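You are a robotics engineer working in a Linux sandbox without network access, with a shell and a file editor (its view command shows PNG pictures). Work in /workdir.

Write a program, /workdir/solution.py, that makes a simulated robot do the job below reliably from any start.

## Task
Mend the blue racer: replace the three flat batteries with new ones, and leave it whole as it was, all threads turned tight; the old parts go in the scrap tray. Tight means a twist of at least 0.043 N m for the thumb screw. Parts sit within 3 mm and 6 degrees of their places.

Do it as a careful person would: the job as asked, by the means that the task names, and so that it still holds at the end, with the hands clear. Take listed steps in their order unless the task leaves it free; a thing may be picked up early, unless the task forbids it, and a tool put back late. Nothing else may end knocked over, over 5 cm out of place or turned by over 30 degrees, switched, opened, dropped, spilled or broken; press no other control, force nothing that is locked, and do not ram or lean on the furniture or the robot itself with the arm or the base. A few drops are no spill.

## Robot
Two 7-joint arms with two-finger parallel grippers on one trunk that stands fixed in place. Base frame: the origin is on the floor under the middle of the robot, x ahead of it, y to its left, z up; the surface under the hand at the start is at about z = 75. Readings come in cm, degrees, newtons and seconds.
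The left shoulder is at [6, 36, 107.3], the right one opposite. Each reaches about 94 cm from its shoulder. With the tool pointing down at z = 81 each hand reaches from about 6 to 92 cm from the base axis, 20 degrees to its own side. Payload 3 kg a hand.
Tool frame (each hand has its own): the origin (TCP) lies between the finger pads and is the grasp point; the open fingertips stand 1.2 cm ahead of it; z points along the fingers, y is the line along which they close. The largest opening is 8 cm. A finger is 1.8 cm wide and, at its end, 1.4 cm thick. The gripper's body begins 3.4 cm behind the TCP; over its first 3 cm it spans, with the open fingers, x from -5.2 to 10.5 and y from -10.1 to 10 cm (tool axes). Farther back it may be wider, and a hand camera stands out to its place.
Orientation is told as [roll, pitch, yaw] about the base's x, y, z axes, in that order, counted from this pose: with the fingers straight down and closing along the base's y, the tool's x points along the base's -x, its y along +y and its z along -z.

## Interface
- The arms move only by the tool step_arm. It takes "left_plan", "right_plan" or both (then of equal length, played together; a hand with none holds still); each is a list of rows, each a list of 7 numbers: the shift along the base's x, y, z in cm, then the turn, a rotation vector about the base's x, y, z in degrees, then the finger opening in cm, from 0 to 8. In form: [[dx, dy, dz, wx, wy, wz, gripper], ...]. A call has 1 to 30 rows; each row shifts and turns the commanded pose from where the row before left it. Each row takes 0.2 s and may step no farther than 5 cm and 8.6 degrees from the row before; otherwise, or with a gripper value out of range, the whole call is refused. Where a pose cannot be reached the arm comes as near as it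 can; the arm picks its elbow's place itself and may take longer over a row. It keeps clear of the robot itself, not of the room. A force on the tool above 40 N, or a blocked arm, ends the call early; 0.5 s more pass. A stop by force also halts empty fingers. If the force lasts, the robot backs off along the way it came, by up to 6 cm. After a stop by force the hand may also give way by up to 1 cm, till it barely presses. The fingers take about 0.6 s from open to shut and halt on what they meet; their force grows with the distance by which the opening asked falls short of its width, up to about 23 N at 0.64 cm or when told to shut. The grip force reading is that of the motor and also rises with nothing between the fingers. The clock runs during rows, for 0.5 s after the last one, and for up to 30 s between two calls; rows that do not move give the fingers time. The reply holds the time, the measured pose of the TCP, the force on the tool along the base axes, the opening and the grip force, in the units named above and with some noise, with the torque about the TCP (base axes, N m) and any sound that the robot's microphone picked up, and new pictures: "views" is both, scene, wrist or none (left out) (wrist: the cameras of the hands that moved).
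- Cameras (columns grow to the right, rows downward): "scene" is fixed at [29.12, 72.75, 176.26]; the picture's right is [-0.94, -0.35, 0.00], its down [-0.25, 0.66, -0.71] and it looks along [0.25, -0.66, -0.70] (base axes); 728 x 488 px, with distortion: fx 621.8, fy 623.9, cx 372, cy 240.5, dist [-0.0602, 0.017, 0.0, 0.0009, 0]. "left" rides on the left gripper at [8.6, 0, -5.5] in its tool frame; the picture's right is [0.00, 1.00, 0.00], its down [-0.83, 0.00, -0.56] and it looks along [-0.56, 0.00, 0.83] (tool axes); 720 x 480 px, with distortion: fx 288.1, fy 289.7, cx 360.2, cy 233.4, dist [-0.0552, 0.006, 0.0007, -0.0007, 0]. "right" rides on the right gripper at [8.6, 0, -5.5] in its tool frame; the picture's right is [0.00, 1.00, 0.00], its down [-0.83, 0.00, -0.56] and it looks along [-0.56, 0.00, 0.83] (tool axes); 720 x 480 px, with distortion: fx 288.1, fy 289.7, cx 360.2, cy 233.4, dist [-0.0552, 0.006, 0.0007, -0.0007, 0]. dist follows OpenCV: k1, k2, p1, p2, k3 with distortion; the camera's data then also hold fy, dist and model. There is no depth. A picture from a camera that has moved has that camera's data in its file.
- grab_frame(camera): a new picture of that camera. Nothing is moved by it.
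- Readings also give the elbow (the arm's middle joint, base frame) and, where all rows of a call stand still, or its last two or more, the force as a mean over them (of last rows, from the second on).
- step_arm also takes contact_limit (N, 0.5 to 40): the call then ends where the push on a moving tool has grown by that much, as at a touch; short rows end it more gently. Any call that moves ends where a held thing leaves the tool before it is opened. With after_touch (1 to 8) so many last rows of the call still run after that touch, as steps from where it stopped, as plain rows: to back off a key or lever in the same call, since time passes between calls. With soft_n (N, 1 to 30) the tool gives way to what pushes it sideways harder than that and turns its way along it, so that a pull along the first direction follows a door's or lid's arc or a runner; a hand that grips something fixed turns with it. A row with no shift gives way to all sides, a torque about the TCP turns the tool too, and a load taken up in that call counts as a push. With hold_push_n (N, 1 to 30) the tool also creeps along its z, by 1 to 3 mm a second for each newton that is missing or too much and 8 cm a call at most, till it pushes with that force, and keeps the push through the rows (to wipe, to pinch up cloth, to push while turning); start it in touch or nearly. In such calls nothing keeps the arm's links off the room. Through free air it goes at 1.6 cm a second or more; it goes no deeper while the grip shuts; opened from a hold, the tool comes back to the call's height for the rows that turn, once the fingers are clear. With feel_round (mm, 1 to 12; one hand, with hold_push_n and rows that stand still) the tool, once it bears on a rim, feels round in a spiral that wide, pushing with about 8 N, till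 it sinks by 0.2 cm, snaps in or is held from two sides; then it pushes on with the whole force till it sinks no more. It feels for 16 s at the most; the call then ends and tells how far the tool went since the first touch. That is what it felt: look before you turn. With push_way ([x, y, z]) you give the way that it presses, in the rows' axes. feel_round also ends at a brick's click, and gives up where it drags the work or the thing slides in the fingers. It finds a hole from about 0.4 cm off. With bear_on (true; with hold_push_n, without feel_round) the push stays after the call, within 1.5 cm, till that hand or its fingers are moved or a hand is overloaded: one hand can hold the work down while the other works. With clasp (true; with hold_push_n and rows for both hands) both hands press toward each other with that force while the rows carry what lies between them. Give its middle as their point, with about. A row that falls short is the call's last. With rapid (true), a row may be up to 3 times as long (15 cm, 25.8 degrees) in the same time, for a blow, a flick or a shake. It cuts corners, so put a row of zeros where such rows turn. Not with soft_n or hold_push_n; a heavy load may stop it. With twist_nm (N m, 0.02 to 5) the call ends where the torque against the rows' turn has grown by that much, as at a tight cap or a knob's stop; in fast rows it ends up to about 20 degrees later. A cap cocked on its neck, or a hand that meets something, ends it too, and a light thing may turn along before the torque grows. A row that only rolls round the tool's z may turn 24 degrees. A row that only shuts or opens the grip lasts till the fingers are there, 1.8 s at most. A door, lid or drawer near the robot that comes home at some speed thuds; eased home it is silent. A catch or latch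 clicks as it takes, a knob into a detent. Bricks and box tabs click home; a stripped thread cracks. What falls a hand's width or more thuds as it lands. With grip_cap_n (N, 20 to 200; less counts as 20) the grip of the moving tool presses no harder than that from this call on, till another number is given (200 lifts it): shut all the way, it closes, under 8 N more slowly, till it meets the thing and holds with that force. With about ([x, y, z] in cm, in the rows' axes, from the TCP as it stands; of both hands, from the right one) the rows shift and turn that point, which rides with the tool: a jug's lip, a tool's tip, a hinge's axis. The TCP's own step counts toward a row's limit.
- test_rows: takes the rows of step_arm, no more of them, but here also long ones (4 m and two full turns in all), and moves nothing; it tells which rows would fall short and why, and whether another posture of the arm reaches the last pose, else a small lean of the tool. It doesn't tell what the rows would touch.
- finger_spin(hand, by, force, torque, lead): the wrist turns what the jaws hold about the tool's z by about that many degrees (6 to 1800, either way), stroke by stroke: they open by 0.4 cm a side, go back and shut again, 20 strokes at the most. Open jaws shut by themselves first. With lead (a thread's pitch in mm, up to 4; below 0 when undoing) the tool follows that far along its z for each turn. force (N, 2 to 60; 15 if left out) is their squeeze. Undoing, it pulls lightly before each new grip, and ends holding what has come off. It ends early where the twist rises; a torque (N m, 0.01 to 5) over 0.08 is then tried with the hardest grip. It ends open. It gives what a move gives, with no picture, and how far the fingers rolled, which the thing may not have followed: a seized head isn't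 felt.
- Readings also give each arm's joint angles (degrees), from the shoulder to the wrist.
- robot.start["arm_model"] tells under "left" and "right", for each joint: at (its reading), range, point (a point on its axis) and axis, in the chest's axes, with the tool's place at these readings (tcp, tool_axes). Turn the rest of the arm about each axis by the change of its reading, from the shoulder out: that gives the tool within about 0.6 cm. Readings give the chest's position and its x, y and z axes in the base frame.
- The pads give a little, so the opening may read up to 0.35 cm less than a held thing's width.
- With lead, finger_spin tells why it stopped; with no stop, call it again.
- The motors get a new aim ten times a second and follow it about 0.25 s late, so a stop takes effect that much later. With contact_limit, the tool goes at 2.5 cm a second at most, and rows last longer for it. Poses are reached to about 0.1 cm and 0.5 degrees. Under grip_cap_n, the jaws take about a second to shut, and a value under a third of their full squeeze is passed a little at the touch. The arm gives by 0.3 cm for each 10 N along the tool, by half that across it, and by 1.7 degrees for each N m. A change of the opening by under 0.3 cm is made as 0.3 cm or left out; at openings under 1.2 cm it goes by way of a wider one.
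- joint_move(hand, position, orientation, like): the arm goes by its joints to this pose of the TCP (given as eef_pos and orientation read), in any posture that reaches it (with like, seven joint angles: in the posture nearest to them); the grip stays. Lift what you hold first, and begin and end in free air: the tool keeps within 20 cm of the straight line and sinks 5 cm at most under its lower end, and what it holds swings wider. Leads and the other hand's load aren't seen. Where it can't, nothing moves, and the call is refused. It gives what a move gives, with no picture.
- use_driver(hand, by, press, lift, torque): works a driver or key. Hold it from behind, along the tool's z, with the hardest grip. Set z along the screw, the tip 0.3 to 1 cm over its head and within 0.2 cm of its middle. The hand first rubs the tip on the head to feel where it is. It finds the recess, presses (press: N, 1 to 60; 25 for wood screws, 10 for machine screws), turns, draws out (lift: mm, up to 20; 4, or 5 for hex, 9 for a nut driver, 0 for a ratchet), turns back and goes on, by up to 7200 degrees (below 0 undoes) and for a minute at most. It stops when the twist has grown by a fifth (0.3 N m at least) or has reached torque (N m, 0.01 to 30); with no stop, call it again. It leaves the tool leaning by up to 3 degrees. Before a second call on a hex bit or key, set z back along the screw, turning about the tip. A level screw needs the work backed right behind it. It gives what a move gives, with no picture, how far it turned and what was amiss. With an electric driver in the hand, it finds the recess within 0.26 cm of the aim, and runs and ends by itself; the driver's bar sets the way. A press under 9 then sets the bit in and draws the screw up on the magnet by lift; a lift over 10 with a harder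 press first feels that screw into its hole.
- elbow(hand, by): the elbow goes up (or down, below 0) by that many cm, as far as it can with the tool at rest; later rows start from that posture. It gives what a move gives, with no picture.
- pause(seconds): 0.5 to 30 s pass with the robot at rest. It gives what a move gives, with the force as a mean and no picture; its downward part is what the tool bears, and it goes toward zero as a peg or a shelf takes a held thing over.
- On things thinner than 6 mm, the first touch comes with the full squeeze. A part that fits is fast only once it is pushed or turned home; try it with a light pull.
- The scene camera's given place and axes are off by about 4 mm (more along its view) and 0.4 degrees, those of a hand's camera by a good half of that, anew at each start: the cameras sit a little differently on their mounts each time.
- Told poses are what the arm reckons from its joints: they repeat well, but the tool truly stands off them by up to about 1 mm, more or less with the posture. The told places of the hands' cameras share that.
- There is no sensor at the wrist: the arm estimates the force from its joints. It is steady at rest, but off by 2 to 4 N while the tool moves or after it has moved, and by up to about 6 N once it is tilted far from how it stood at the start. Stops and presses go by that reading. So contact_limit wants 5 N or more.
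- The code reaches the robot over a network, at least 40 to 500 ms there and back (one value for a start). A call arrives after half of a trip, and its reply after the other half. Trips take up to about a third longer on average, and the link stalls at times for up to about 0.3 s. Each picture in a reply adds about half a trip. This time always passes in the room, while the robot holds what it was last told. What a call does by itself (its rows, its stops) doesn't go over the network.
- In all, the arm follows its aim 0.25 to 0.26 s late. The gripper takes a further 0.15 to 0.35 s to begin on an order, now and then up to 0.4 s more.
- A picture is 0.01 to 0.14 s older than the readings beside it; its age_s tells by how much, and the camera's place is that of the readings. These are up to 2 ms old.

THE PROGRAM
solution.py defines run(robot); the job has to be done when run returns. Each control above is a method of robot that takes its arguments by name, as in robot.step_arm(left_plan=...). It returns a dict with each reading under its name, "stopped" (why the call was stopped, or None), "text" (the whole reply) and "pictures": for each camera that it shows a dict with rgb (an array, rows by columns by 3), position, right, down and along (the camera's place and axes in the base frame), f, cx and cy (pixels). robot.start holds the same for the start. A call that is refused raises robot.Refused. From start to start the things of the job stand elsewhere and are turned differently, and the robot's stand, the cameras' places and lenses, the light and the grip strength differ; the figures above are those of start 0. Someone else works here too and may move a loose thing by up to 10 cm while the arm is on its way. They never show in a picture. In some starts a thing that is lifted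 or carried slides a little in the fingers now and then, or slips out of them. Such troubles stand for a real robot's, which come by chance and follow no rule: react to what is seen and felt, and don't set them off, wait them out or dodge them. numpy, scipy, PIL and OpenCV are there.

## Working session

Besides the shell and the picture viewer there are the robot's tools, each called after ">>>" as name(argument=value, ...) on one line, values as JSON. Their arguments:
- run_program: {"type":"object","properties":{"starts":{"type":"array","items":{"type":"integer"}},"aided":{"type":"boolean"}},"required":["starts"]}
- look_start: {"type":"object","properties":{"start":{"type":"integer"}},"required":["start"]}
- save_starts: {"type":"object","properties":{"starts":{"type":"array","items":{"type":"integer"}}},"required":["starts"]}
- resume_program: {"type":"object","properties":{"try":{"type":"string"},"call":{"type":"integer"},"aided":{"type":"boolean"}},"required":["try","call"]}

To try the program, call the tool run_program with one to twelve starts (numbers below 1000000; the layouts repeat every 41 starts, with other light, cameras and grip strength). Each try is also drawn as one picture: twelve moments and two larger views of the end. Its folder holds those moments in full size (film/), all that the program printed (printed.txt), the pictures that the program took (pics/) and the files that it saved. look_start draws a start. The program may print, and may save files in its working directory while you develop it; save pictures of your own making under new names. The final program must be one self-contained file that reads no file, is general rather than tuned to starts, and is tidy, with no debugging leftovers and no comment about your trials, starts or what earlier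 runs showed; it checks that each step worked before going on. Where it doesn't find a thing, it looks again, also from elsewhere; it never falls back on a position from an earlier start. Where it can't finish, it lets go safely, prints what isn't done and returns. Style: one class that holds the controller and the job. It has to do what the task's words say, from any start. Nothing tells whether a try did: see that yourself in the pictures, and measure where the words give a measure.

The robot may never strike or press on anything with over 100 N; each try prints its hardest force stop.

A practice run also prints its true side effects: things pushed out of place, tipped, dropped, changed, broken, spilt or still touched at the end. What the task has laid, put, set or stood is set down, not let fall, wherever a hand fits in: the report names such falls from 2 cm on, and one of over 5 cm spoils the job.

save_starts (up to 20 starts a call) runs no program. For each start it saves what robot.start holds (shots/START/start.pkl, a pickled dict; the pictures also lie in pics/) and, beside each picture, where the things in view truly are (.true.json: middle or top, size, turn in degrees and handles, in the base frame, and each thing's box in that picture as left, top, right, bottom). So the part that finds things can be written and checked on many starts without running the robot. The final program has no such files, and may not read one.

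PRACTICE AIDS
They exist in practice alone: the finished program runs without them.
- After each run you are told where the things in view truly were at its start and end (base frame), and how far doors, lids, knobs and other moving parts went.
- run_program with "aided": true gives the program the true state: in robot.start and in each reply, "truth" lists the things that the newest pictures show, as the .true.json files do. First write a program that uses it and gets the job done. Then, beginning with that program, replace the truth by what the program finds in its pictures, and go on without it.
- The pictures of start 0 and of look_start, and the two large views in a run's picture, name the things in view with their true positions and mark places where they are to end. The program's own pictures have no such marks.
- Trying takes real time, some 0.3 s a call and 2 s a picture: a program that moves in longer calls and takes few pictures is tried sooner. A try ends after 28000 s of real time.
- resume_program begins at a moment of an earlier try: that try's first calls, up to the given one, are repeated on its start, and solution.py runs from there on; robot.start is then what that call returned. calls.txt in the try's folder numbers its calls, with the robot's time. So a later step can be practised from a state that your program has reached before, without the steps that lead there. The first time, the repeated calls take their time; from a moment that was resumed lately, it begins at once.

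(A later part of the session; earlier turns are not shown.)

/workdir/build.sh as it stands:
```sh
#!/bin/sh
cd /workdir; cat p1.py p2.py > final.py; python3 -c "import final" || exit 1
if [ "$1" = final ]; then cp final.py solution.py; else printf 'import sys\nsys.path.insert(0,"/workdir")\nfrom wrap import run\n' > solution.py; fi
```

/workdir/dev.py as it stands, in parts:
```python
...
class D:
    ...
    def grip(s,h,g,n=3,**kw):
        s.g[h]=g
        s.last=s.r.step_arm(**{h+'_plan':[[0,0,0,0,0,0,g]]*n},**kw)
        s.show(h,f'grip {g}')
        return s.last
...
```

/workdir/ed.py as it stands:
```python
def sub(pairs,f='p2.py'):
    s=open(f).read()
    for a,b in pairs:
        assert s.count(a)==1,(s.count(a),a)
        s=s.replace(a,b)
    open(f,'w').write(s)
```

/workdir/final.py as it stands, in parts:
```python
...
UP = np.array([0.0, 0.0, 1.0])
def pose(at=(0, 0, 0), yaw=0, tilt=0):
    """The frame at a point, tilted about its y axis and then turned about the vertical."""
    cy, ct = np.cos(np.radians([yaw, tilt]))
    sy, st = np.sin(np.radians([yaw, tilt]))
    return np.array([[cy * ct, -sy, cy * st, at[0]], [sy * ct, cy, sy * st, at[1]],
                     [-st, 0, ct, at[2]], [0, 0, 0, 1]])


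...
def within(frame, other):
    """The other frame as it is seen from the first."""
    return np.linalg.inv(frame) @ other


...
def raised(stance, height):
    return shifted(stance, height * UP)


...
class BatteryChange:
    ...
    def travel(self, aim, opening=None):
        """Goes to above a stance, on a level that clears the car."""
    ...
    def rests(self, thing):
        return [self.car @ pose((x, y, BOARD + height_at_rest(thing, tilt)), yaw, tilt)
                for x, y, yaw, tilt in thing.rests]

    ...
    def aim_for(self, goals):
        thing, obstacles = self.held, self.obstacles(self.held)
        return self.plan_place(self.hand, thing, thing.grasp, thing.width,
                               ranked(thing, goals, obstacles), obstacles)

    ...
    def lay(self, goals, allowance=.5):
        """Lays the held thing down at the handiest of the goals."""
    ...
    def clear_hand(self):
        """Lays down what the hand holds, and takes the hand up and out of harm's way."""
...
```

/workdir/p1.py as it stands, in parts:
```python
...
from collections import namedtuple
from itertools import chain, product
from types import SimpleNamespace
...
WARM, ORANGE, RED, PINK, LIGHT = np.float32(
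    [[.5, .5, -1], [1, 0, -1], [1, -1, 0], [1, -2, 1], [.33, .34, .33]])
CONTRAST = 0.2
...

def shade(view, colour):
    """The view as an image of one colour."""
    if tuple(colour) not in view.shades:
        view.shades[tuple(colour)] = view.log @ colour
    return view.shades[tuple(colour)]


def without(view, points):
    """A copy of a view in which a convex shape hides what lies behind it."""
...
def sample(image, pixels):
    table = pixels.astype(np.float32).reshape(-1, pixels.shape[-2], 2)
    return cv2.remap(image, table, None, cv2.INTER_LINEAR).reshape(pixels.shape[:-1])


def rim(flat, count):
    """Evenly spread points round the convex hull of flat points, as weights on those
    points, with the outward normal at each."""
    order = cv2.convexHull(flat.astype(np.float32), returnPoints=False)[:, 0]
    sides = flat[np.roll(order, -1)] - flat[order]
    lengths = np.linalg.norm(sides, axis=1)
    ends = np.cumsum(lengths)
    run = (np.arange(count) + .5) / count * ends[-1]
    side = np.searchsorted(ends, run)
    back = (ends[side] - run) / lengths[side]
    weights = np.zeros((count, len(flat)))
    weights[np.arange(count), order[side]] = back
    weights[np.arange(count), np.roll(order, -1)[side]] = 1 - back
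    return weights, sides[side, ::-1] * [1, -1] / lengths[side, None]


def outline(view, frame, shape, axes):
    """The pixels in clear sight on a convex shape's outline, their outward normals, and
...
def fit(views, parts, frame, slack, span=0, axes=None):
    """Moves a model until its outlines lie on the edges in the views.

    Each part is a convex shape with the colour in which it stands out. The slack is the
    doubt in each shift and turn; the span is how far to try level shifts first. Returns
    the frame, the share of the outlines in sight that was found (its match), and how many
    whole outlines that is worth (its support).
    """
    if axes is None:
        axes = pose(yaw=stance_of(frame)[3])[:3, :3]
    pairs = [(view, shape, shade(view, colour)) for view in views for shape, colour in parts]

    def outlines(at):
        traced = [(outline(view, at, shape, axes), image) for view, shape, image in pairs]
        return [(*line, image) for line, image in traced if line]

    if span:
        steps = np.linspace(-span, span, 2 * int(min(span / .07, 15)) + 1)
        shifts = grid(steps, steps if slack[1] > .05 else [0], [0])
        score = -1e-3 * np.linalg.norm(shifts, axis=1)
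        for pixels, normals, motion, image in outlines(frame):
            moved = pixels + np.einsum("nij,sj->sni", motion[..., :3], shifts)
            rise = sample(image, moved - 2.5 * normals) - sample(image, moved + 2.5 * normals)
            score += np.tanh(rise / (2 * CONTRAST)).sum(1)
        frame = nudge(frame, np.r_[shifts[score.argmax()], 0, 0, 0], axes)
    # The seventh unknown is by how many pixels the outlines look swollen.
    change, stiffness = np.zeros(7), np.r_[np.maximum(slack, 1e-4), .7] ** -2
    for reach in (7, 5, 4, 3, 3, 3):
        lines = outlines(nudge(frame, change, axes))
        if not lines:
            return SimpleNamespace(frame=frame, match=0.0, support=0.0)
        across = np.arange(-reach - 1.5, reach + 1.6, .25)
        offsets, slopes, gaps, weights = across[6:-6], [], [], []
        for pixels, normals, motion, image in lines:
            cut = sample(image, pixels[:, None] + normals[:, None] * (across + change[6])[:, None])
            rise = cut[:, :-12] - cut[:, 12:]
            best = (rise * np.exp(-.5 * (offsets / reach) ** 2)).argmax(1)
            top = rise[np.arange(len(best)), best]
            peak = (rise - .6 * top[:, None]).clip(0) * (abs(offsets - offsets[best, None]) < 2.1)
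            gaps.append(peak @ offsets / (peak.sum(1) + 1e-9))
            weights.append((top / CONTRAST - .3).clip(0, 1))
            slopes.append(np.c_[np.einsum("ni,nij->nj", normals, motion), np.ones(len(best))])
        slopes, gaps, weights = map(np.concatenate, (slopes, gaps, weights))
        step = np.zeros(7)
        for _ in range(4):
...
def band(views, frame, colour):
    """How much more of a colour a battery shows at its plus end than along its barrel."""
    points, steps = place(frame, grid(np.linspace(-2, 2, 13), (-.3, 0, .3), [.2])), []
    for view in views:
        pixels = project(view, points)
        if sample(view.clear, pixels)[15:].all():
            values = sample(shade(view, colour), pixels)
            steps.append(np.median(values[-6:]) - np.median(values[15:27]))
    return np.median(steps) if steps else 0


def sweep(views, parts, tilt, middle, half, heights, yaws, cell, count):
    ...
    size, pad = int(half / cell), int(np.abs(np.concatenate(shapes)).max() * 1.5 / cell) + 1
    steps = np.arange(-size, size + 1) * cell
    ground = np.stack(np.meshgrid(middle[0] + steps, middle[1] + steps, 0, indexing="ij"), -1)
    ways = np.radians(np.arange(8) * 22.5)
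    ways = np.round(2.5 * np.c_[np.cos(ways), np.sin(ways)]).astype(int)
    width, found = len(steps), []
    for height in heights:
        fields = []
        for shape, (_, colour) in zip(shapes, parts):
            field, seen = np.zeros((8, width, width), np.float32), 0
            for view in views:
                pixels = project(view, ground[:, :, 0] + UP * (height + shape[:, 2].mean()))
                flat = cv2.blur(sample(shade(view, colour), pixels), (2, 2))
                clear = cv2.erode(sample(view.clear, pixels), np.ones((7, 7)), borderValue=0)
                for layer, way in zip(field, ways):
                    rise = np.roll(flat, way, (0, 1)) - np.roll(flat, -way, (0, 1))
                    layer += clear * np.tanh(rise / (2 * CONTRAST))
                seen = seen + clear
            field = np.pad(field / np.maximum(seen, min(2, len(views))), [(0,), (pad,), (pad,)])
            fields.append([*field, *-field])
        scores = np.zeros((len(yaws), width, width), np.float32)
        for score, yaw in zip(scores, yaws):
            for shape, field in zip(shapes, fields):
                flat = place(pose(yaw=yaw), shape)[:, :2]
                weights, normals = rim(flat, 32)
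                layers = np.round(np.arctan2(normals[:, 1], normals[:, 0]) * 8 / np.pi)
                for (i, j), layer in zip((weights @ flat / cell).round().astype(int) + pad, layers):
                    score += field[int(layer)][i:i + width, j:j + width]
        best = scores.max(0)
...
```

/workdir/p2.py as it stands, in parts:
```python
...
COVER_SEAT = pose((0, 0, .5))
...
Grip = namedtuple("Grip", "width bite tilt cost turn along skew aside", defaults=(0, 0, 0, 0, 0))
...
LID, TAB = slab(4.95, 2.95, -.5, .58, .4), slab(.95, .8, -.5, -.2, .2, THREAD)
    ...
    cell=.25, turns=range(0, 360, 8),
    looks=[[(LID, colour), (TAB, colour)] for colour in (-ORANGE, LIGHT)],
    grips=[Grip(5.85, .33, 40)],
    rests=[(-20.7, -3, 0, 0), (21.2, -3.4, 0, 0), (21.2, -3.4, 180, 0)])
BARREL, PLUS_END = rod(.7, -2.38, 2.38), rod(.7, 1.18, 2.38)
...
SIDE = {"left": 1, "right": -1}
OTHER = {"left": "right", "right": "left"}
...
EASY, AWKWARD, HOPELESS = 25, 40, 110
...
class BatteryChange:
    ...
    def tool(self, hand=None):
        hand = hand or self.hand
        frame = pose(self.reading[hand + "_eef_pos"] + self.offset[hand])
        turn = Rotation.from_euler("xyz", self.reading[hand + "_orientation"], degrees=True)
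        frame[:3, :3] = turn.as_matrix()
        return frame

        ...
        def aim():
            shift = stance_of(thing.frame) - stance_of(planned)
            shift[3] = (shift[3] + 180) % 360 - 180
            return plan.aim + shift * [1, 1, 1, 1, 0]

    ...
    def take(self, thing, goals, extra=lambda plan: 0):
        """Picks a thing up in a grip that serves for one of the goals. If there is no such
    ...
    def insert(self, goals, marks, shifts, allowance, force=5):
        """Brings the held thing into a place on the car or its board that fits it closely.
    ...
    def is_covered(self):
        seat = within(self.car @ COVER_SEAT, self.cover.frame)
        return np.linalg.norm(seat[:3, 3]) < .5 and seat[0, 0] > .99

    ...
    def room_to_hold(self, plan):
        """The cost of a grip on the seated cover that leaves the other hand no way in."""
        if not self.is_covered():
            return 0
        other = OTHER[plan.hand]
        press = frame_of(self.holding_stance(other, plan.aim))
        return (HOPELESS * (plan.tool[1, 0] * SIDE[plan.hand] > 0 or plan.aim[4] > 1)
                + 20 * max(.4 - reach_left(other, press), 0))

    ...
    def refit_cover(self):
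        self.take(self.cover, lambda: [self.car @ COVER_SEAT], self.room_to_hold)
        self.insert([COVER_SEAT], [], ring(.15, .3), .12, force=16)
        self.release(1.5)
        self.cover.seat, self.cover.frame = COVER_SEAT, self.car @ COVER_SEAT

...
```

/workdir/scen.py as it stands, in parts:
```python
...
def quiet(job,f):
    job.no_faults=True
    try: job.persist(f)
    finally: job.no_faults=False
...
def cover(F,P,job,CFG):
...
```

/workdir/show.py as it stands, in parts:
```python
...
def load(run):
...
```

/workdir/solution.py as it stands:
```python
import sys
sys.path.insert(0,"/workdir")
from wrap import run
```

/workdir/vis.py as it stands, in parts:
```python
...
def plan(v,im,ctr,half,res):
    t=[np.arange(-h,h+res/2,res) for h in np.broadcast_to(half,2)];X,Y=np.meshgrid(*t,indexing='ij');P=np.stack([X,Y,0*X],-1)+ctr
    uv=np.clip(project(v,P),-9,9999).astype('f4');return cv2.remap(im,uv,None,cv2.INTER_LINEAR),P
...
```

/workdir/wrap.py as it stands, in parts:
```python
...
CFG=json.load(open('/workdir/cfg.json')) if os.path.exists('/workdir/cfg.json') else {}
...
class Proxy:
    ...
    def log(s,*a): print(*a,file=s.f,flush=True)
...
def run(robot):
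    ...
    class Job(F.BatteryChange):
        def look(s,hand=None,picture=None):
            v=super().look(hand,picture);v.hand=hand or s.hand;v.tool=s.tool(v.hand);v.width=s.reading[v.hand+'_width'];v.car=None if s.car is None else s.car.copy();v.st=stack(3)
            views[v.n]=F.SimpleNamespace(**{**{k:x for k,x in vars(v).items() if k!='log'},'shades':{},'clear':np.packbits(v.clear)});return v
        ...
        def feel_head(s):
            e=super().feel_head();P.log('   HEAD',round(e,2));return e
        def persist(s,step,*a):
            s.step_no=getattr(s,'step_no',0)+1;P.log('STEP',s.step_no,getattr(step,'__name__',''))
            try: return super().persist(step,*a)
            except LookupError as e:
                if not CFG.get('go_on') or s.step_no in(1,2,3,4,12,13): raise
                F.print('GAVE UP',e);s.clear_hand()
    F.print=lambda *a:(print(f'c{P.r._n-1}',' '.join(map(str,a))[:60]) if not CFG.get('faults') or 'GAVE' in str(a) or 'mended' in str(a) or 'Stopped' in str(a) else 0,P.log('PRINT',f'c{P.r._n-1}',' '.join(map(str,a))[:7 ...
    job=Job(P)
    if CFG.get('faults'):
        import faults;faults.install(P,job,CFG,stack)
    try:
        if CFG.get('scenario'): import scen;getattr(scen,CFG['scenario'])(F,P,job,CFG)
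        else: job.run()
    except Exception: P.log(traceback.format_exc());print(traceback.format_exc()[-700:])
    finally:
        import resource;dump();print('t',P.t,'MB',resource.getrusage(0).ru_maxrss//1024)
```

View /workdir/v/a.png

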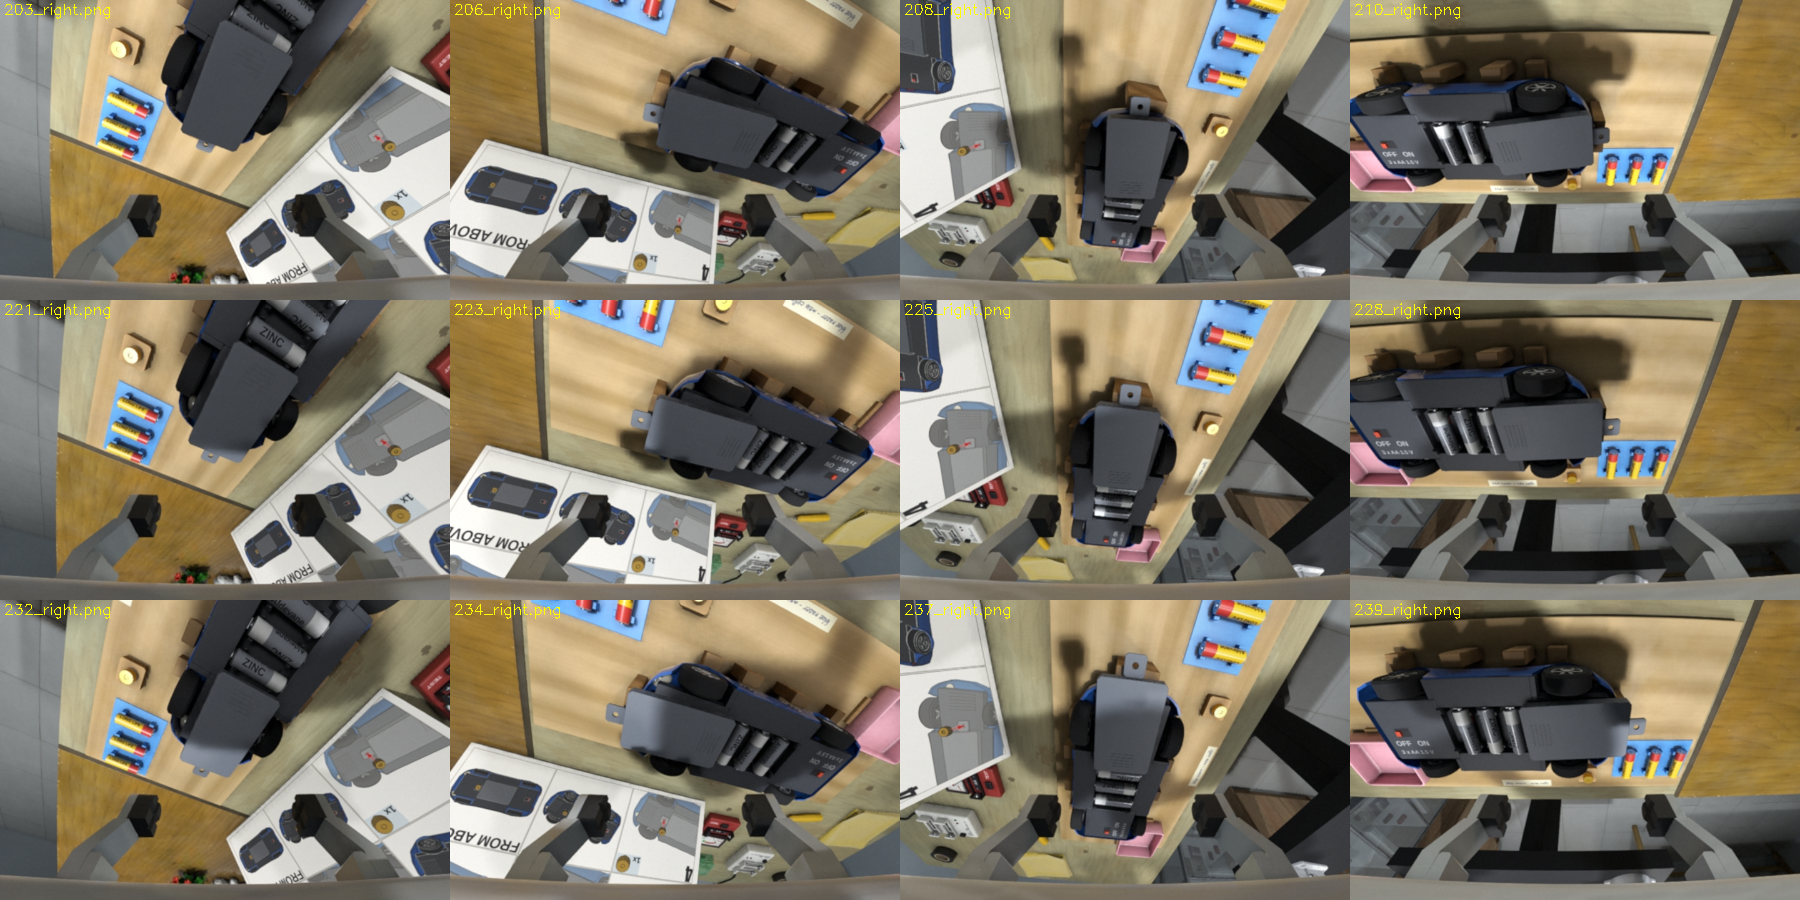

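```bash
cd /workdir && cat > /tmp/e.py <<'EOF'
import sys; sys.path.insert(0,'/workdir')
from ed import sub
sub([
('''def shade(view, colour):
    """The view as an image of one colour."""
    if tuple(colour) not in view.shades:
        view.shades[tuple(colour)] = view.log @ colour
    return view.shades[tuple(colour)]


''',''),
('''def rim(flat, count):''','''def tones(view, colours, pixels):
    """How much of each of the colours a view shows at the pixels."""
    for colour in np.atleast_2d(colours):
        if tuple(colour) not in view.shades:
            view.shades[tuple(colour)] = view.log @ colour
    return np.array([sample(view.shades[tuple(colour)], pixels)
                     for colour in np.atleast_2d(colours)])


def rim(flat, count):'''),
('''    Each part is a convex shape with the colour in which it stands out. The slack is the
    doubt in each shift and turn; the span is how far to try level shifts first. Returns
    the frame, the share of the outlines in sight that was found (its match), and how many
    whole outlines that is worth (its support).
''','''    Each part is a convex shape with the colour, or the choice of colours, in which it stands
    out. The slack is the doubt in each shift and turn; the span is how far to try level
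    shifts first. Returns the frame, the share of the outlines in sight that was found (its
    match), and how many whole outlines that is worth (its support).
'''),
('''    pairs = [(view, shape, shade(view, colour)) for view in views for shape, colour in parts]

    def outlines(at):
        traced = [(outline(view, at, shape, axes), image) for view, shape, image in pairs]
        return [(*line, image) for line, image in traced if line]
''','''
    def outlines(at):
        traced = [(outline(view, at, shape, axes), partial(tones, view, colours))
                  for view in views for shape, colours in parts]
        return [(*line, tone) for line, tone in traced if line]
'''),
('''        for pixels, normals, motion, image in outlines(frame):''','''        for pixels, normals, motion, tone in outlines(frame):'''),
('''            rise = sample(image, moved - 2.5 * normals) - sample(image, moved + 2.5 * normals)
''','''            rise = (tone(moved - 2.5 * normals) - tone(moved + 2.5 * normals)).max(0)
'''),
('''        for pixels, normals, motion, image in lines:
            cut = sample(image, pixels[:, None] + normals[:, None] * (across + change[6])[:, None])
            rise = cut[:, :-12] - cut[:, 12:]
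''','''        for pixels, normals, motion, tone in lines:
            cut = tone(pixels[:, None] + normals[:, None] * (across + change[6])[:, None])
            rise = (cut[..., :-12] - cut[..., 12:]).max(0)
'''),
('''            values = sample(shade(view, colour), pixels)
''','''            values = tones(view, colour, pixels)[0]
'''),
('''        for shape, (_, colour) in zip(shapes, parts):
            field, seen = np.zeros((8, width, width), np.float32), 0
''','''        for shape, (_, colours) in zip(shapes, parts):
            field, seen = np.zeros((16, width, width), np.float32), 0
'''),
('''                flat = cv2.blur(sample(shade(view, colour), pixels), (2, 2))
''','''                flat = np.array([cv2.blur(tone, (2, 2)) for tone in tones(view, colours, pixels)])
'''),
('''                for layer, way in zip(field, ways):
                    rise = np.roll(flat, way, (0, 1)) - np.roll(flat, -way, (0, 1))
                    layer += clear * np.tanh(rise / (2 * CONTRAST))
                seen = seen + clear
            field = np.pad(field / np.maximum(seen, min(2, len(views))), [(0,), (pad,), (pad,)])
            fields.append([*field, *-field])
''','''                for layer, way in enumerate(ways):
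                    rise = np.roll(flat, way, (1, 2)) - np.roll(flat, -way, (1, 2))
                    rise = clear * np.tanh(rise / (2 * CONTRAST))
                    field[layer] += rise.max(0)
                    field[layer + 8] -= rise.min(0)
                seen = seen + clear
            field /= np.maximum(seen, min(2, len(views)))
            fields.append(np.pad(field, [(0,), (pad,), (pad,)]))
'''),
('''from itertools import chain''','''from functools import partial
from itertools import chain'''),
], f='p1.py')
sub([
('''    looks=[[(LID, colour), (TAB, colour)] for colour in (-ORANGE, LIGHT)],
    grips=[Grip(5.85, .33, 40)],
''','''    looks=[[(LID, colours), (TAB, colours)] for colours in (-ORANGE, [-ORANGE, LIGHT])],
    grips=[Grip(5.85, .33, 40, 3 * abs(along), along=along) for along in (0, 2, -2, 3.7, -3.7)],
'''),
('''        if not self.is_covered():
            return 0
        other = OTHER[plan.hand]''','''        if not self.is_covered():
            return 0
        other = OTHER[plan.hand]'''),
('''        return (HOPELESS * (plan.tool[1, 0] * SIDE[plan.hand] > 0 or plan.aim[4] > 1)
''','''        in_the_way = plan.tool[1, 0] * SIDE[plan.hand] > 0 or plan.aim[4] > 1
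        return (HOPELESS * (in_the_way or plan.grip.along != 0)
'''),
('''        self.take(self.cover, lambda: [self.car @ COVER_SEAT], self.room_to_hold)
''','''        self.take(self.cover, lambda: [self.car @ COVER_SEAT],
                  lambda plan: self.room_to_hold(plan) + HOPELESS * abs(plan.grip.along))
'''),
], f='p2.py')
EOF
python3 /tmp/e.py; ./build.sh; python3 - <<'EOF'
import pickle
v,f=pickle.load(open('/workdir/runs/050_start205/fits.pkl','rb'))
print([t for t in v[40].truth if 'cover' in t['name']])
EOF
```

```text
[{'name': 'cell cover', 'centre': [75.7, -29.7, 76.9], 'size': [11.8, 5.9, 1.0], 'yaw': -90.0, 'tilt': 0, 'foot_top_z': [76.4, 77.4]}]
```

```bash
cd /workdir && cat >> scen.py <<'EOF'
def cover2(F,P,job,CFG):
    import zlib
    rng=np.random.default_rng([CFG.get('seed',0),zlib.crc32(P.start['pictures']['left']['rgb'][:9].tobytes())]);S=dict(x=None)
    def hook(name,kw):
        k=f'{job.hand}_plan'
        if name!='step_arm' or S['x'] is None or job.held is None or k not in kw: return
        rows=[list(r) for r in kw[k]];p=(job.tool()@job.held.grasp)[:3,3];xs=[F.within(job.car,F.pose(q))[0,3] for q in p+np.cumsum(np.r_[[[0,0,0]],np.array(rows)[:,:3]],0)]
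        hit=[i for i in range(len(rows)) if (xs[i]-S['x'])*(xs[i+1]-S['x'])<0]
        if not hit: return
        S['x']=None;i=max(hit[0]-1,0);rows=rows[:i+5]
        for r in rows[i:]: r[6]=job.held.width+.7
        rows+=[[0]*6+[rows[-1][6]]]*max(i+4-len(rows),0)
        r=P.r.step_arm(**{k:rows});P.log('FAULT',job.held.name,r[job.hand+'_eef_pos'])
        return {k:[[0]*7]*4}
    P.hook=hook
    for f in (job.survey,job.unscrew,job.stand_screw,job.remove_cover): quiet(job,f)
    for k in range(CFG.get('n',5)):
        job.step_no+=1;job.misses=[];x=rng.uniform(*CFG.get('xs',(-20,-3)));back=rng.random()<.5
        try:
            job.take(job.cover,lambda:[job.car@F.COVER_SEAT],lambda p:job.room_to_hold(p)+F.HOPELESS*abs(p.grip.along))
            S['x']=None if back else x
            job.travel(F.raised(job.aim_for([job.car@F.COVER_SEAT]).aim,2.6));S['x']=x;job.lay(job.rests(job.cover));S['x']=None;continue
        except RuntimeError as e: S['x']=None;F.print(e);job.clear_hand()
        except LookupError as e: F.print('GAVE UP',e);job.clear_hand();return
        job.look();t=[t for t in P.truth if t['name']=='cell cover']
        t=t and (F.within(job.car,F.pose(t[0]['centre']))[:3,3].round(1).tolist(),t[0]['yaw'],t[0]['tilt'])
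        P.log('PRINT LANDED',round(x,1),back,t);print('\nL',round(x,1),int(back),t,end=' ')
        def recover():
            if not job.cover.seen: job.search(job.cover)
            if abs(job.cover.frame[2,3]-job.car[2,3]-F.BOARD-.5)<.3 and job.cover.frame[2,2]>.99: return
            job.take(job.cover,lambda:job.rests(job.cover),job.room_to_hold);job.lay(job.rests(job.cover))
        try: quiet(job,recover);P.log('PRINT RECOVERED');print('R',end=' ')
        except LookupError as e: F.print('GAVE UP',e);job.clear_hand();return
EOF
python3 - <<'EOF'
s=open('/workdir/wrap.py').read()
s=s.replace("""    job=Job(P)
""","""    job=Job(P)
    if CFG.get('short'):
        def search(thing,s0=job.search):
            p0=F.product
            F.product=lambda *a:[] if a==((-44,-22,0,22,44),(-5,16)) else p0(*a)
            try: return s0(thing)
            finally: F.product=p0
        job.search=search
""")
s=s.replace("if not CFG.get('faults') or","if not (CFG.get('faults') or CFG.get('scenario')) or")
open('/workdir/wrap.py','w').write(s)
EOF
echo '{"scenario":"cover2","n":6,"seed":1,"short":1}' > cfg.json
```

```text
(no output)
```

>>> run_program(starts=[205,1,6,22,36,43], aided=true)

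```text
start 205: the program ran to its end; ended at 496 s after 216 calls; force stops 0; side effects: none; picture: runs/051_start205/film.png
truly, at the start (base frame, cm): fresh battery middle [64.3, -24.7, 77.7], turned -90.0 degrees; fresh battery middle [64.3, -28.5, 77.7], turned -90.0 degrees; fresh battery middle [64.3, -32.3, 77.7], turned -90.0 degrees; cell cover middle [73.3, -8.9, 83.6], turned -90.0 degrees; thumb screw middle [73.3, -13.9, 83.5], turned -90.0 degrees; rally scrap top [65.5, 12.7, 76.8], turned -90.0 degrees; scrap tray middle [65.5, 12.7, 77.9], turned -90.0 degrees; blue racer middle [73.3, -8.2, 80.5], turned -90.0 degrees; battery job board middle [70.5, -8.0, 78.6], turned -90.0 degrees
truly, at the end (base frame, cm): fresh battery middle [64.3, -24.7, 77.7], turned -90.0 degrees; fresh battery middle [64.3, -28.5, 77.7], turned -90.0 degrees; fresh battery middle [64.3, -32.3, 77.7], turned -90.0 degrees; cell cover middle [76.4, -24.3, 80.4], turned -82.0 degrees; thumb screw middle [62.0, -18.5, 77.7], turned -70.0 degrees; flat battery middle [73.2, -5.6, 83.0], turned -90.0 degrees; flat battery middle [73.2, -8.1, 83.0], turned 90.0 degrees; flat battery middle [73.2, -10.6, 83.0], turned -90.0 degrees; rally scrap top [65.5, 12.7, 76.8], turned -90.0 degrees; blue racer middle [73.2, -8.2, 80.5], turned -90.0 degrees; battery job board middle [70.5, -8.0, 78.6], turned -90.0 degrees; blue racer leaflet middle [100.4, -25.3, 88.3], turned -90.0 degrees; test button middle [95.0, 2.0, 77.0], slid to -0.0 (shut 0.0, open 0.3); battery tester middle [99.0, 2.0, 76.5], turned -90.0 degrees; scrap tray middle [65.5, 12.7, 77.9], turned -90.0 degrees
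truly, parts that move: test button slides from 0 (shut) to 3 (open) mm: -0 at the start, -0 to -0 on the way, -0 at the end; tester spring slides from 0 (shut) to 3 (open) mm: -0 at the start, -0 to -0 on the way, -0 at the end; tester needle turns from 0 (shut) to 85 (open) degrees: 0 at the start, 0 to 0 on the way, 0 at the end; green box lid turns from 0 (shut) to 115 (open) degrees: -0 at the start, -0 to -0 on the way, -0 at the end; charger switch slides from 0 (shut) to 14 (open) mm: 0 at the start, 0 to 0 on the way, 0 at the end

L -8.7 1 ([-16.3, -3.1, -2.7], -82.0, 37)  8], 3 * thing.cell)
                     ^^^^^^^^^^^^^^^^^^^^^^^^^^^^^^^^^^^^^^^^^^^^^^^
  File "/workdir/wrap.py", line 35, in fit
    r=fit0(vs,parts,frame,slack,span,axes);st=stack(2)
  File "/workdir/final.py", line 213, in fit
    shifts = grid(steps, steps if slack[1] > .05 else [0], [0])
  File "/workdir/final.py", line 59, in grid
    return np.array(list(product(xs, ys, zs)), float)
                         ~~~~~~~^^^^^^^^^^^^
  File "/workdir/wrap.py", line 87, in <lambda>
    F.product=lambda *a:[] if a==((-44,-22,0,22,44),(-5,16)) else p0(*a)
                              ^^^^^^^^^^^^^^^^^^^^^^^^^^^^^^
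ValueError: operands could not be broadcast together with shapes (21,) (5,) 

t 494.9 MB 258

start 1: the program ran to its end; ended at 512 s after 257 calls; force stops 0; side effects: none; picture: runs/051_start1/film.png
truly, at the start (base frame, cm): fresh battery middle [69.3, -14.7, 77.7], turned -90.0 degrees; fresh battery middle [69.3, -18.5, 77.7], turned -90.0 degrees; fresh battery middle [69.3, -22.3, 77.7], turned -90.0 degrees; cell cover middle [78.3, 1.1, 83.6], turned -90.0 degrees; thumb screw middle [78.3, -3.9, 83.5], turned -90.0 degrees; rally scrap top [70.5, 22.7, 76.8], turned -90.0 degrees; scrap tray middle [70.5, 22.7, 77.9], turned -90.0 degrees; blue racer middle [78.3, 1.8, 80.5], turned -90.0 degrees
truly, at the end (base frame, cm): fresh battery middle [69.3, -14.7, 77.7], turned -90.0 degrees; fresh battery middle [69.3, -18.5, 77.7], turned -90.0 degrees; fresh battery middle [69.3, -22.3, 77.7], turned -90.0 degrees; cell cover middle [82.0, 22.2, 76.9], turned -92.0 degrees; thumb screw middle [67.0, -8.5, 77.7], turned -95.0 degrees; flat battery middle [78.3, 4.5, 83.0], turned -90.0 degrees; flat battery middle [78.3, 2.0, 83.0], turned 90.0 degrees; flat battery middle [78.3, -0.5, 83.0], turned -90.0 degrees; rally scrap top [70.5, 22.7, 76.8], turned -90.0 degrees; scrap tray middle [70.5, 22.7, 77.9], turned -90.0 degrees; screwdriver middle [94.2, 26.3, 75.8], turned -70.0 degrees; blue racer middle [78.3, 1.8, 80.5], turned -90.0 degrees; test button middle [100.0, 12.0, 77.0], slid to -0.0 (shut 0.0, open 0.3); battery job board middle [75.5, 2.0, 78.6], turned -90.0 degrees; battery tester middle [104.0, 12.0, 76.5], turned -90.0 degrees; charger switch middle [110.0, 29.4, 77.9], slid to 0.0 (shut 0.0, open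 1.4)
truly, parts that move: test button slides from 0 (shut) to 3 (open) mm: -0 at the start, -0 to -0 on the way, -0 at the end; tester spring slides from 0 (shut) to 3 (open) mm: -0 at the start, -0 to -0 on the way, -0 at the end; tester needle turns from 0 (shut) to 85 (open) degrees: 0 at the start, 0 to 0 on the way, 0 at the end; green box lid turns from 0 (shut) to 115 (open) degrees: -0 at the start, -0 to -0 on the way, -0 at the end; charger switch slides from 0 (shut) to 14 (open) mm: 0 at the start, 0 to 0 on the way, 0 at the end

L -13.8 0 ([20.2, -3.7, -6.3], -92.0, 0)  8], 3 * thing.cell)
                     ^^^^^^^^^^^^^^^^^^^^^^^^^^^^^^^^^^^^^^^^^^^^^^^
  File "/workdir/wrap.py", line 35, in fit
    r=fit0(vs,parts,frame,slack,span,axes);st=stack(2)
  File "/workdir/final.py", line 213, in fit
    shifts = grid(steps, steps if slack[1] > .05 else [0], [0])
  File "/workdir/final.py", line 59, in grid
    return np.array(list(product(xs, ys, zs)), float)
                         ~~~~~~~^^^^^^^^^^^^
  File "/workdir/wrap.py", line 87, in <lambda>
    F.product=lambda *a:[] if a==((-44,-22,0,22,44),(-5,16)) else p0(*a)
                              ^^^^^^^^^^^^^^^^^^^^^^^^^^^^^^
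ValueError: operands could not be broadcast together with shapes (21,) (5,) 

t 511.6 MB 257

start 6: the program ran to its end; ended at 385 s after 173 calls; force stops 0; side effects: none; picture: runs/051_start6/film.png
truly, at the start (base frame, cm): fresh battery middle [54.3, -19.7, 77.7], turned -90.0 degrees; fresh battery middle [54.3, -23.5, 77.7], turned -90.0 degrees; fresh battery middle [54.3, -27.3, 77.7], turned -90.0 degrees; cell cover middle [63.3, -3.9, 83.6], turned -90.0 degrees; thumb screw middle [63.3, -8.9, 83.5], turned -90.0 degrees; rally scrap top [55.5, 17.7, 76.8], turned -90.0 degrees; scrap tray middle [55.5, 17.7, 77.9], turned -90.0 degrees; blue racer middle [63.3, -3.2, 80.5], turned -90.0 degrees; battery job board middle [60.5, -3.0, 78.6], turned -90.0 degrees; screwdriver middle [79.2, 21.3, 75.8], turned -70.0 degrees; test button middle [85.0, 7.0, 77.0], slid to -0.0 (shut 0.0, open 0.3); battery tester middle [89.0, 7.0, 76.5], turned -90.0 degrees
truly, at the end (base frame, cm): fresh battery middle [54.3, -19.7, 77.7], turned -90.0 degrees; fresh battery middle [54.3, -23.5, 77.7], turned -90.0 degrees; fresh battery middle [54.3, -27.3, 77.7], turned -90.0 degrees; cell cover middle [63.3, -3.9, 83.6], turned -90.0 degrees; thumb screw middle [52.0, -13.5, 77.7], turned -64.0 degrees; rally scrap top [55.5, 17.7, 76.8], turned -90.0 degrees; blue racer middle [63.3, -3.2, 80.5], turned -90.0 degrees; battery job board middle [60.5, -3.0, 78.6], turned -90.0 degrees; scrap tray middle [55.5, 17.7, 77.9], turned -90.0 degrees; blue racer leaflet middle [86.3, -27.5, 88.3], turned -88.0 degrees; test button middle [85.0, 7.0, 77.0], slid to -0.0 (shut 0.0, open 0.3)
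truly, parts that move: test button slides from 0 (shut) to 3 (open) mm: -0 at the start, -0 to -0 on the way, -0 at the end; tester spring slides from 0 (shut) to 3 (open) mm: -0 at the start, -0 to -0 on the way, -0 at the end; tester needle turns from 0 (shut) to 85 (open) degrees: 0 at the start, 0 to 0 on the way, 0 at the end
 8], 3 * thing.cell)
                     ^^^^^^^^^^^^^^^^^^^^^^^^^^^^^^^^^^^^^^^^^^^^^^^
  File "/workdir/wrap.py", line 35, in fit
    r=fit0(vs,parts,frame,slack,span,axes);st=stack(2)
  File "/workdir/final.py", line 213, in fit
    shifts = grid(steps, steps if slack[1] > .05 else [0], [0])
  File "/workdir/final.py", line 59, in grid
    return np.array(list(product(xs, ys, zs)), float)
                         ~~~~~~~^^^^^^^^^^^^
  File "/workdir/wrap.py", line 87, in <lambda>
    F.product=lambda *a:[] if a==((-44,-22,0,22,44),(-5,16)) else p0(*a)
                              ^^^^^^^^^^^^^^^^^^^^^^^^^^^^^^
ValueError: operands could not be broadcast together with shapes (11,) (5,) 

t 384.0 MB 283

start 22: the program ran to its end; ended at 428 s after 215 calls; force stops 0; side effects: none; picture: runs/051_start22/film.png
truly, at the start (base frame, cm): fresh battery middle [69.3, -19.7, 77.7], turned -90.0 degrees; fresh battery middle [69.3, -23.5, 77.7], turned -90.0 degrees; fresh battery middle [69.3, -27.3, 77.7], turned -90.0 degrees; cell cover middle [78.3, -3.9, 83.6], turned -90.0 degrees; thumb screw middle [78.3, -8.9, 83.5], turned -90.0 degrees; rally scrap top [70.5, 17.7, 76.8], turned -90.0 degrees; scrap tray middle [70.5, 17.7, 77.9], turned -90.0 degrees; blue racer middle [78.3, -3.2, 80.5], turned -90.0 degrees; battery job board middle [75.5, -3.0, 78.6], turned -90.0 degrees; screwdriver middle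 [94.2, 21.3, 75.8], turned -70.0 degrees
truly, at the end (base frame, cm): fresh battery middle [69.3, -19.7, 77.7], turned -90.0 degrees; fresh battery middle [69.3, -23.5, 77.7], turned -90.0 degrees; fresh battery middle [69.3, -27.3, 77.7], turned -90.0 degrees; cell cover middle [81.6, -19.3, 80.3], turned -71.0 degrees; thumb screw middle [67.0, -13.5, 77.7], turned -69.0 degrees; flat battery middle [78.3, -0.5, 83.0], turned -91.0 degrees; flat battery middle [78.3, -3.0, 83.0], turned 89.0 degrees; flat battery middle [78.3, -5.5, 83.0], turned -91.0 degrees; rally scrap top [70.5, 17.7, 76.8], turned -90.0 degrees; blue racer leaflet middle [100.0, -21.4, 88.3], turned -92.0 degrees; blue racer middle [78.3, -3.2, 80.5], turned -91.0 degrees; battery job board middle [75.5, -3.0, 78.6], turned -90.0 degrees; battery tester middle [104.0, 7.0, 76.5], turned -90.0 degrees; scrap tray middle [70.5, 17.7, 77.9], turned -90.0 degrees
truly, parts that move: test button slides from 0 (shut) to 3 (open) mm: -0 at the start, -0 to -0 on the way, -0 at the end; tester spring slides from 0 (shut) to 3 (open) mm: -0 at the start, -0 to -0 on the way, -0 at the end; tester needle turns from 0 (shut) to 85 (open) degrees: 0 at the start, 0 to 0 on the way, 0 at the end; green box lid turns from 0 (shut) to 115 (open) degrees: -0 at the start, -0 to -0 on the way, -0 at the end; charger switch slides from 0 (shut) to 14 (open) mm: 0 at the start, 0 to 0 on the way, 0 at the end

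L -11.4 1 ([-16.3, -3.4, -2.8], -71.0, 36)  8], 3 * thing.cell)
                     ^^^^^^^^^^^^^^^^^^^^^^^^^^^^^^^^^^^^^^^^^^^^^^^
  File "/workdir/wrap.py", line 35, in fit
    r=fit0(vs,parts,frame,slack,span,axes);st=stack(2)
  File "/workdir/final.py", line 213, in fit
    shifts = grid(steps, steps if slack[1] > .05 else [0], [0])
  File "/workdir/final.py", line 59, in grid
    return np.array(list(product(xs, ys, zs)), float)
                         ~~~~~~~^^^^^^^^^^^^
  File "/workdir/wrap.py", line 87, in <lambda>
    F.product=lambda *a:[] if a==((-44,-22,0,22,44),(-5,16)) else p0(*a)
                              ^^^^^^^^^^^^^^^^^^^^^^^^^^^^^^
ValueError: operands could not be broadcast together with shapes (21,) (5,) 

t 427.5 MB 255

start 36: the program ran to its end; ended at 437 s after 216 calls; force stops 0; side effects: none; picture: runs/051_start36/film.png
truly, at the start (base frame, cm): fresh battery middle [69.3, -19.7, 77.7], turned -90.0 degrees; fresh battery middle [69.3, -23.5, 77.7], turned -90.0 degrees; fresh battery middle [69.3, -27.3, 77.7], turned -90.0 degrees; cell cover middle [78.3, -3.9, 83.6], turned -90.0 degrees; thumb screw middle [78.3, -8.9, 83.5], turned -90.0 degrees; rally scrap top [70.5, 17.7, 76.8], turned -90.0 degrees; scrap tray middle [70.5, 17.7, 77.9], turned -90.0 degrees; blue racer middle [78.3, -3.2, 80.5], turned -90.0 degrees
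truly, at the end (base frame, cm): fresh battery middle [69.3, -19.7, 77.7], turned -90.0 degrees; fresh battery middle [69.3, -23.5, 77.7], turned -90.0 degrees; fresh battery middle [69.3, -27.3, 77.7], turned -90.0 degrees; cell cover middle [81.4, -20.7, 79.7], turned -97.0 degrees; thumb screw middle [67.0, -13.5, 77.7], turned -67.0 degrees; flat battery middle [78.3, -0.5, 83.0], turned -90.0 degrees; flat battery middle [78.3, -3.0, 83.0], turned 90.0 degrees; flat battery middle [78.3, -5.5, 83.0], turned -90.0 degrees; rally scrap top [70.5, 17.7, 76.8], turned -90.0 degrees; blue racer leaflet middle [101.7, -22.5, 88.3], turned -92.0 degrees; blue racer middle [78.3, -3.1, 80.5], turned -90.0 degrees; battery job board middle [75.5, -3.0, 78.6], turned -90.0 degrees; battery tester middle [104.0, 7.0, 76.5], turned -90.0 degrees
truly, parts that move: test button slides from 0 (shut) to 3 (open) mm: -0 at the start, -0 to -0 on the way, -0 at the end; tester spring slides from 0 (shut) to 3 (open) mm: -0 at the start, -0 to -0 on the way, -0 at the end; tester needle turns from 0 (shut) to 85 (open) degrees: 0 at the start, 0 to 0 on the way, 0 at the end; charger switch slides from 0 (shut) to 14 (open) mm: 0 at the start, 0 to 0 on the way, 0 at the end; green box lid turns from 0 (shut) to 115 (open) degrees: -0 at the start, -0 to -0 on the way, -0 at the end

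L -18.3 1 ([-17.7, -3.1, -3.4], -97.0, 41)  8], 3 * thing.cell)
                     ^^^^^^^^^^^^^^^^^^^^^^^^^^^^^^^^^^^^^^^^^^^^^^^
  File "/workdir/wrap.py", line 35, in fit
    r=fit0(vs,parts,frame,slack,span,axes);st=stack(2)
  File "/workdir/final.py", line 213, in fit
    shifts = grid(steps, steps if slack[1] > .05 else [0], [0])
  File "/workdir/final.py", line 59, in grid
    return np.array(list(product(xs, ys, zs)), float)
                         ~~~~~~~^^^^^^^^^^^^
  File "/workdir/wrap.py", line 87, in <lambda>
    F.product=lambda *a:[] if a==((-44,-22,0,22,44),(-5,16)) else p0(*a)
                              ^^^^^^^^^^^^^^^^^^^^^^^^^^^^^^
ValueError: operands could not be broadcast together with shapes (21,) (5,) 

t 436.4 MB 256

start 43: the program ran to its end; ended at 416 s after 211 calls; force stops 0; side effects: none; picture: runs/051_start43/film.png
truly, at the start (base frame, cm): fresh battery middle [59.3, -24.7, 77.7], turned -90.0 degrees; fresh battery middle [59.3, -28.5, 77.7], turned -90.0 degrees; fresh battery middle [59.3, -32.3, 77.7], turned -90.0 degrees; cell cover middle [68.3, -8.9, 83.6], turned -90.0 degrees; thumb screw middle [68.3, -13.9, 83.5], turned -90.0 degrees; rally scrap top [60.5, 12.7, 76.8], turned -90.0 degrees; scrap tray middle [60.5, 12.7, 77.9], turned -90.0 degrees; blue racer middle [68.3, -8.2, 80.5], turned -90.0 degrees; screwdriver middle [84.2, 16.3, 75.8], turned -70.0 degrees; battery job board middle [65.5, -8.0, 78.6], turned -90.0 degrees; test button middle [90.0, 2.0, 77.0], slid to -0.0 (shut 0.0, open 0.3); duster middle [84.0, 38.0, 75.3], its own corners [[75.4, 44.5, 75.1], [75.4, 43.9, 75.3], [75.8, 44.0, 75.4], [76.2, 44.4, 75.6]], 27% lying open; battery tester middle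 [94.0, 2.0, 76.5], turned -90.0 degrees
truly, at the end (base frame, cm): fresh battery middle [59.3, -24.7, 77.7], turned -90.0 degrees; fresh battery middle [59.3, -28.5, 77.7], turned -90.0 degrees; fresh battery middle [59.3, -32.3, 77.7], turned -90.0 degrees; cell cover middle [69.0, -13.2, 84.0], turned -93.0 degrees; thumb screw middle [56.9, -18.5, 77.7], turned -90.0 degrees; flat battery middle [68.3, -5.5, 83.0], turned -90.0 degrees; flat battery middle [68.2, -8.0, 83.0], turned 90.0 degrees; flat battery middle [68.2, -10.5, 83.0], turned -90.0 degrees; rally scrap top [60.5, 12.7, 76.8], turned -90.0 degrees; blue racer middle [68.3, -8.1, 80.5], turned -90.0 degrees; battery job board middle [65.5, -8.0, 78.6], turned -90.0 degrees; blue racer leaflet middle [93.0, -25.0, 88.3], turned -90.0 degrees; test button middle [90.0, 2.0, 77.0], slid to -0.0 (shut 0.0, open 0.3); battery tester middle [94.0, 2.0, 76.5], turned -90.0 degrees; scrap tray middle [60.5, 12.7, 77.9], turned -90.0 degrees
truly, parts that move: test button slides from 0 (shut) to 3 (open) mm: -0 at the start, -0 to -0 on the way, -0 at the end; tester spring slides from 0 (shut) to 3 (open) mm: -0 at the start, -0 to -0 on the way, -0 at the end; tester needle turns from 0 (shut) to 85 (open) degrees: 0 at the start, 0 to 0 on the way, 0 at the end; charger switch slides from 0 (shut) to 14 (open) mm: 0 at the start, 0 to 0 on the way, 0 at the end; green box lid turns from 0 (shut) to 115 (open) degrees: -0 at the start, -0 to -0 on the way, -0 at the end

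L -5.2 1 ([-5.3, -0.8, 0.9], -93.0, 4)  8], 3 * thing.cell)
                     ^^^^^^^^^^^^^^^^^^^^^^^^^^^^^^^^^^^^^^^^^^^^^^^
  File "/workdir/wrap.py", line 35, in fit
    r=fit0(vs,parts,frame,slack,span,axes);st=stack(2)
  File "/workdir/final.py", line 213, in fit
    shifts = grid(steps, steps if slack[1] > .05 else [0], [0])
  File "/workdir/final.py", line 59, in grid
    return np.array(list(product(xs, ys, zs)), float)
                         ~~~~~~~^^^^^^^^^^^^
  File "/workdir/wrap.py", line 87, in <lambda>
    F.product=lambda *a:[] if a==((-44,-22,0,22,44),(-5,16)) else p0(*a)
                              ^^^^^^^^^^^^^^^^^^^^^^^^^^^^^^
ValueError: operands could not be broadcast together with shapes (21,) (5,) 

t 416.3 MB 256
```

```bash
cd /workdir && grep -A60 "STEP 4" runs/051_start6/log.txt | grep -vE "fit |PIC" | cut -c1-170 | head -32
```

```text
(no output)
```

```bash
cd /workdir && grep -E "STEP|PRINT|SEE|LOWER" runs/051_start6/log.txt | cut -c1-170 | head -32
```

```text
STEP 1 survey
STEP 2 unscrew
STEP 3 stand_screw
   SEE the thumb screw True [63.34, -8.95, 84.48, 89.86, 0.0] err ([0.04, -0.05, 0.01], -20.0, 0)
   SEE the thumb screw True [63.32, -8.96, 84.48, 89.86, 0.0] err ([0.02, -0.06, 0.01], -20.0, 0)
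   LOWER the thumb screw 0.89
   LOWER the thumb screw 0.78
   LOWER the thumb screw 0.74
   LOWER the thumb screw -0.02
   SEE the thumb screw True [52.0, -13.54, 78.32, 89.86, 0.0] err ([-0.0, -0.04, 0.04], -64.0, 0)
PRINT c162 the screw does not stand in its stand
```

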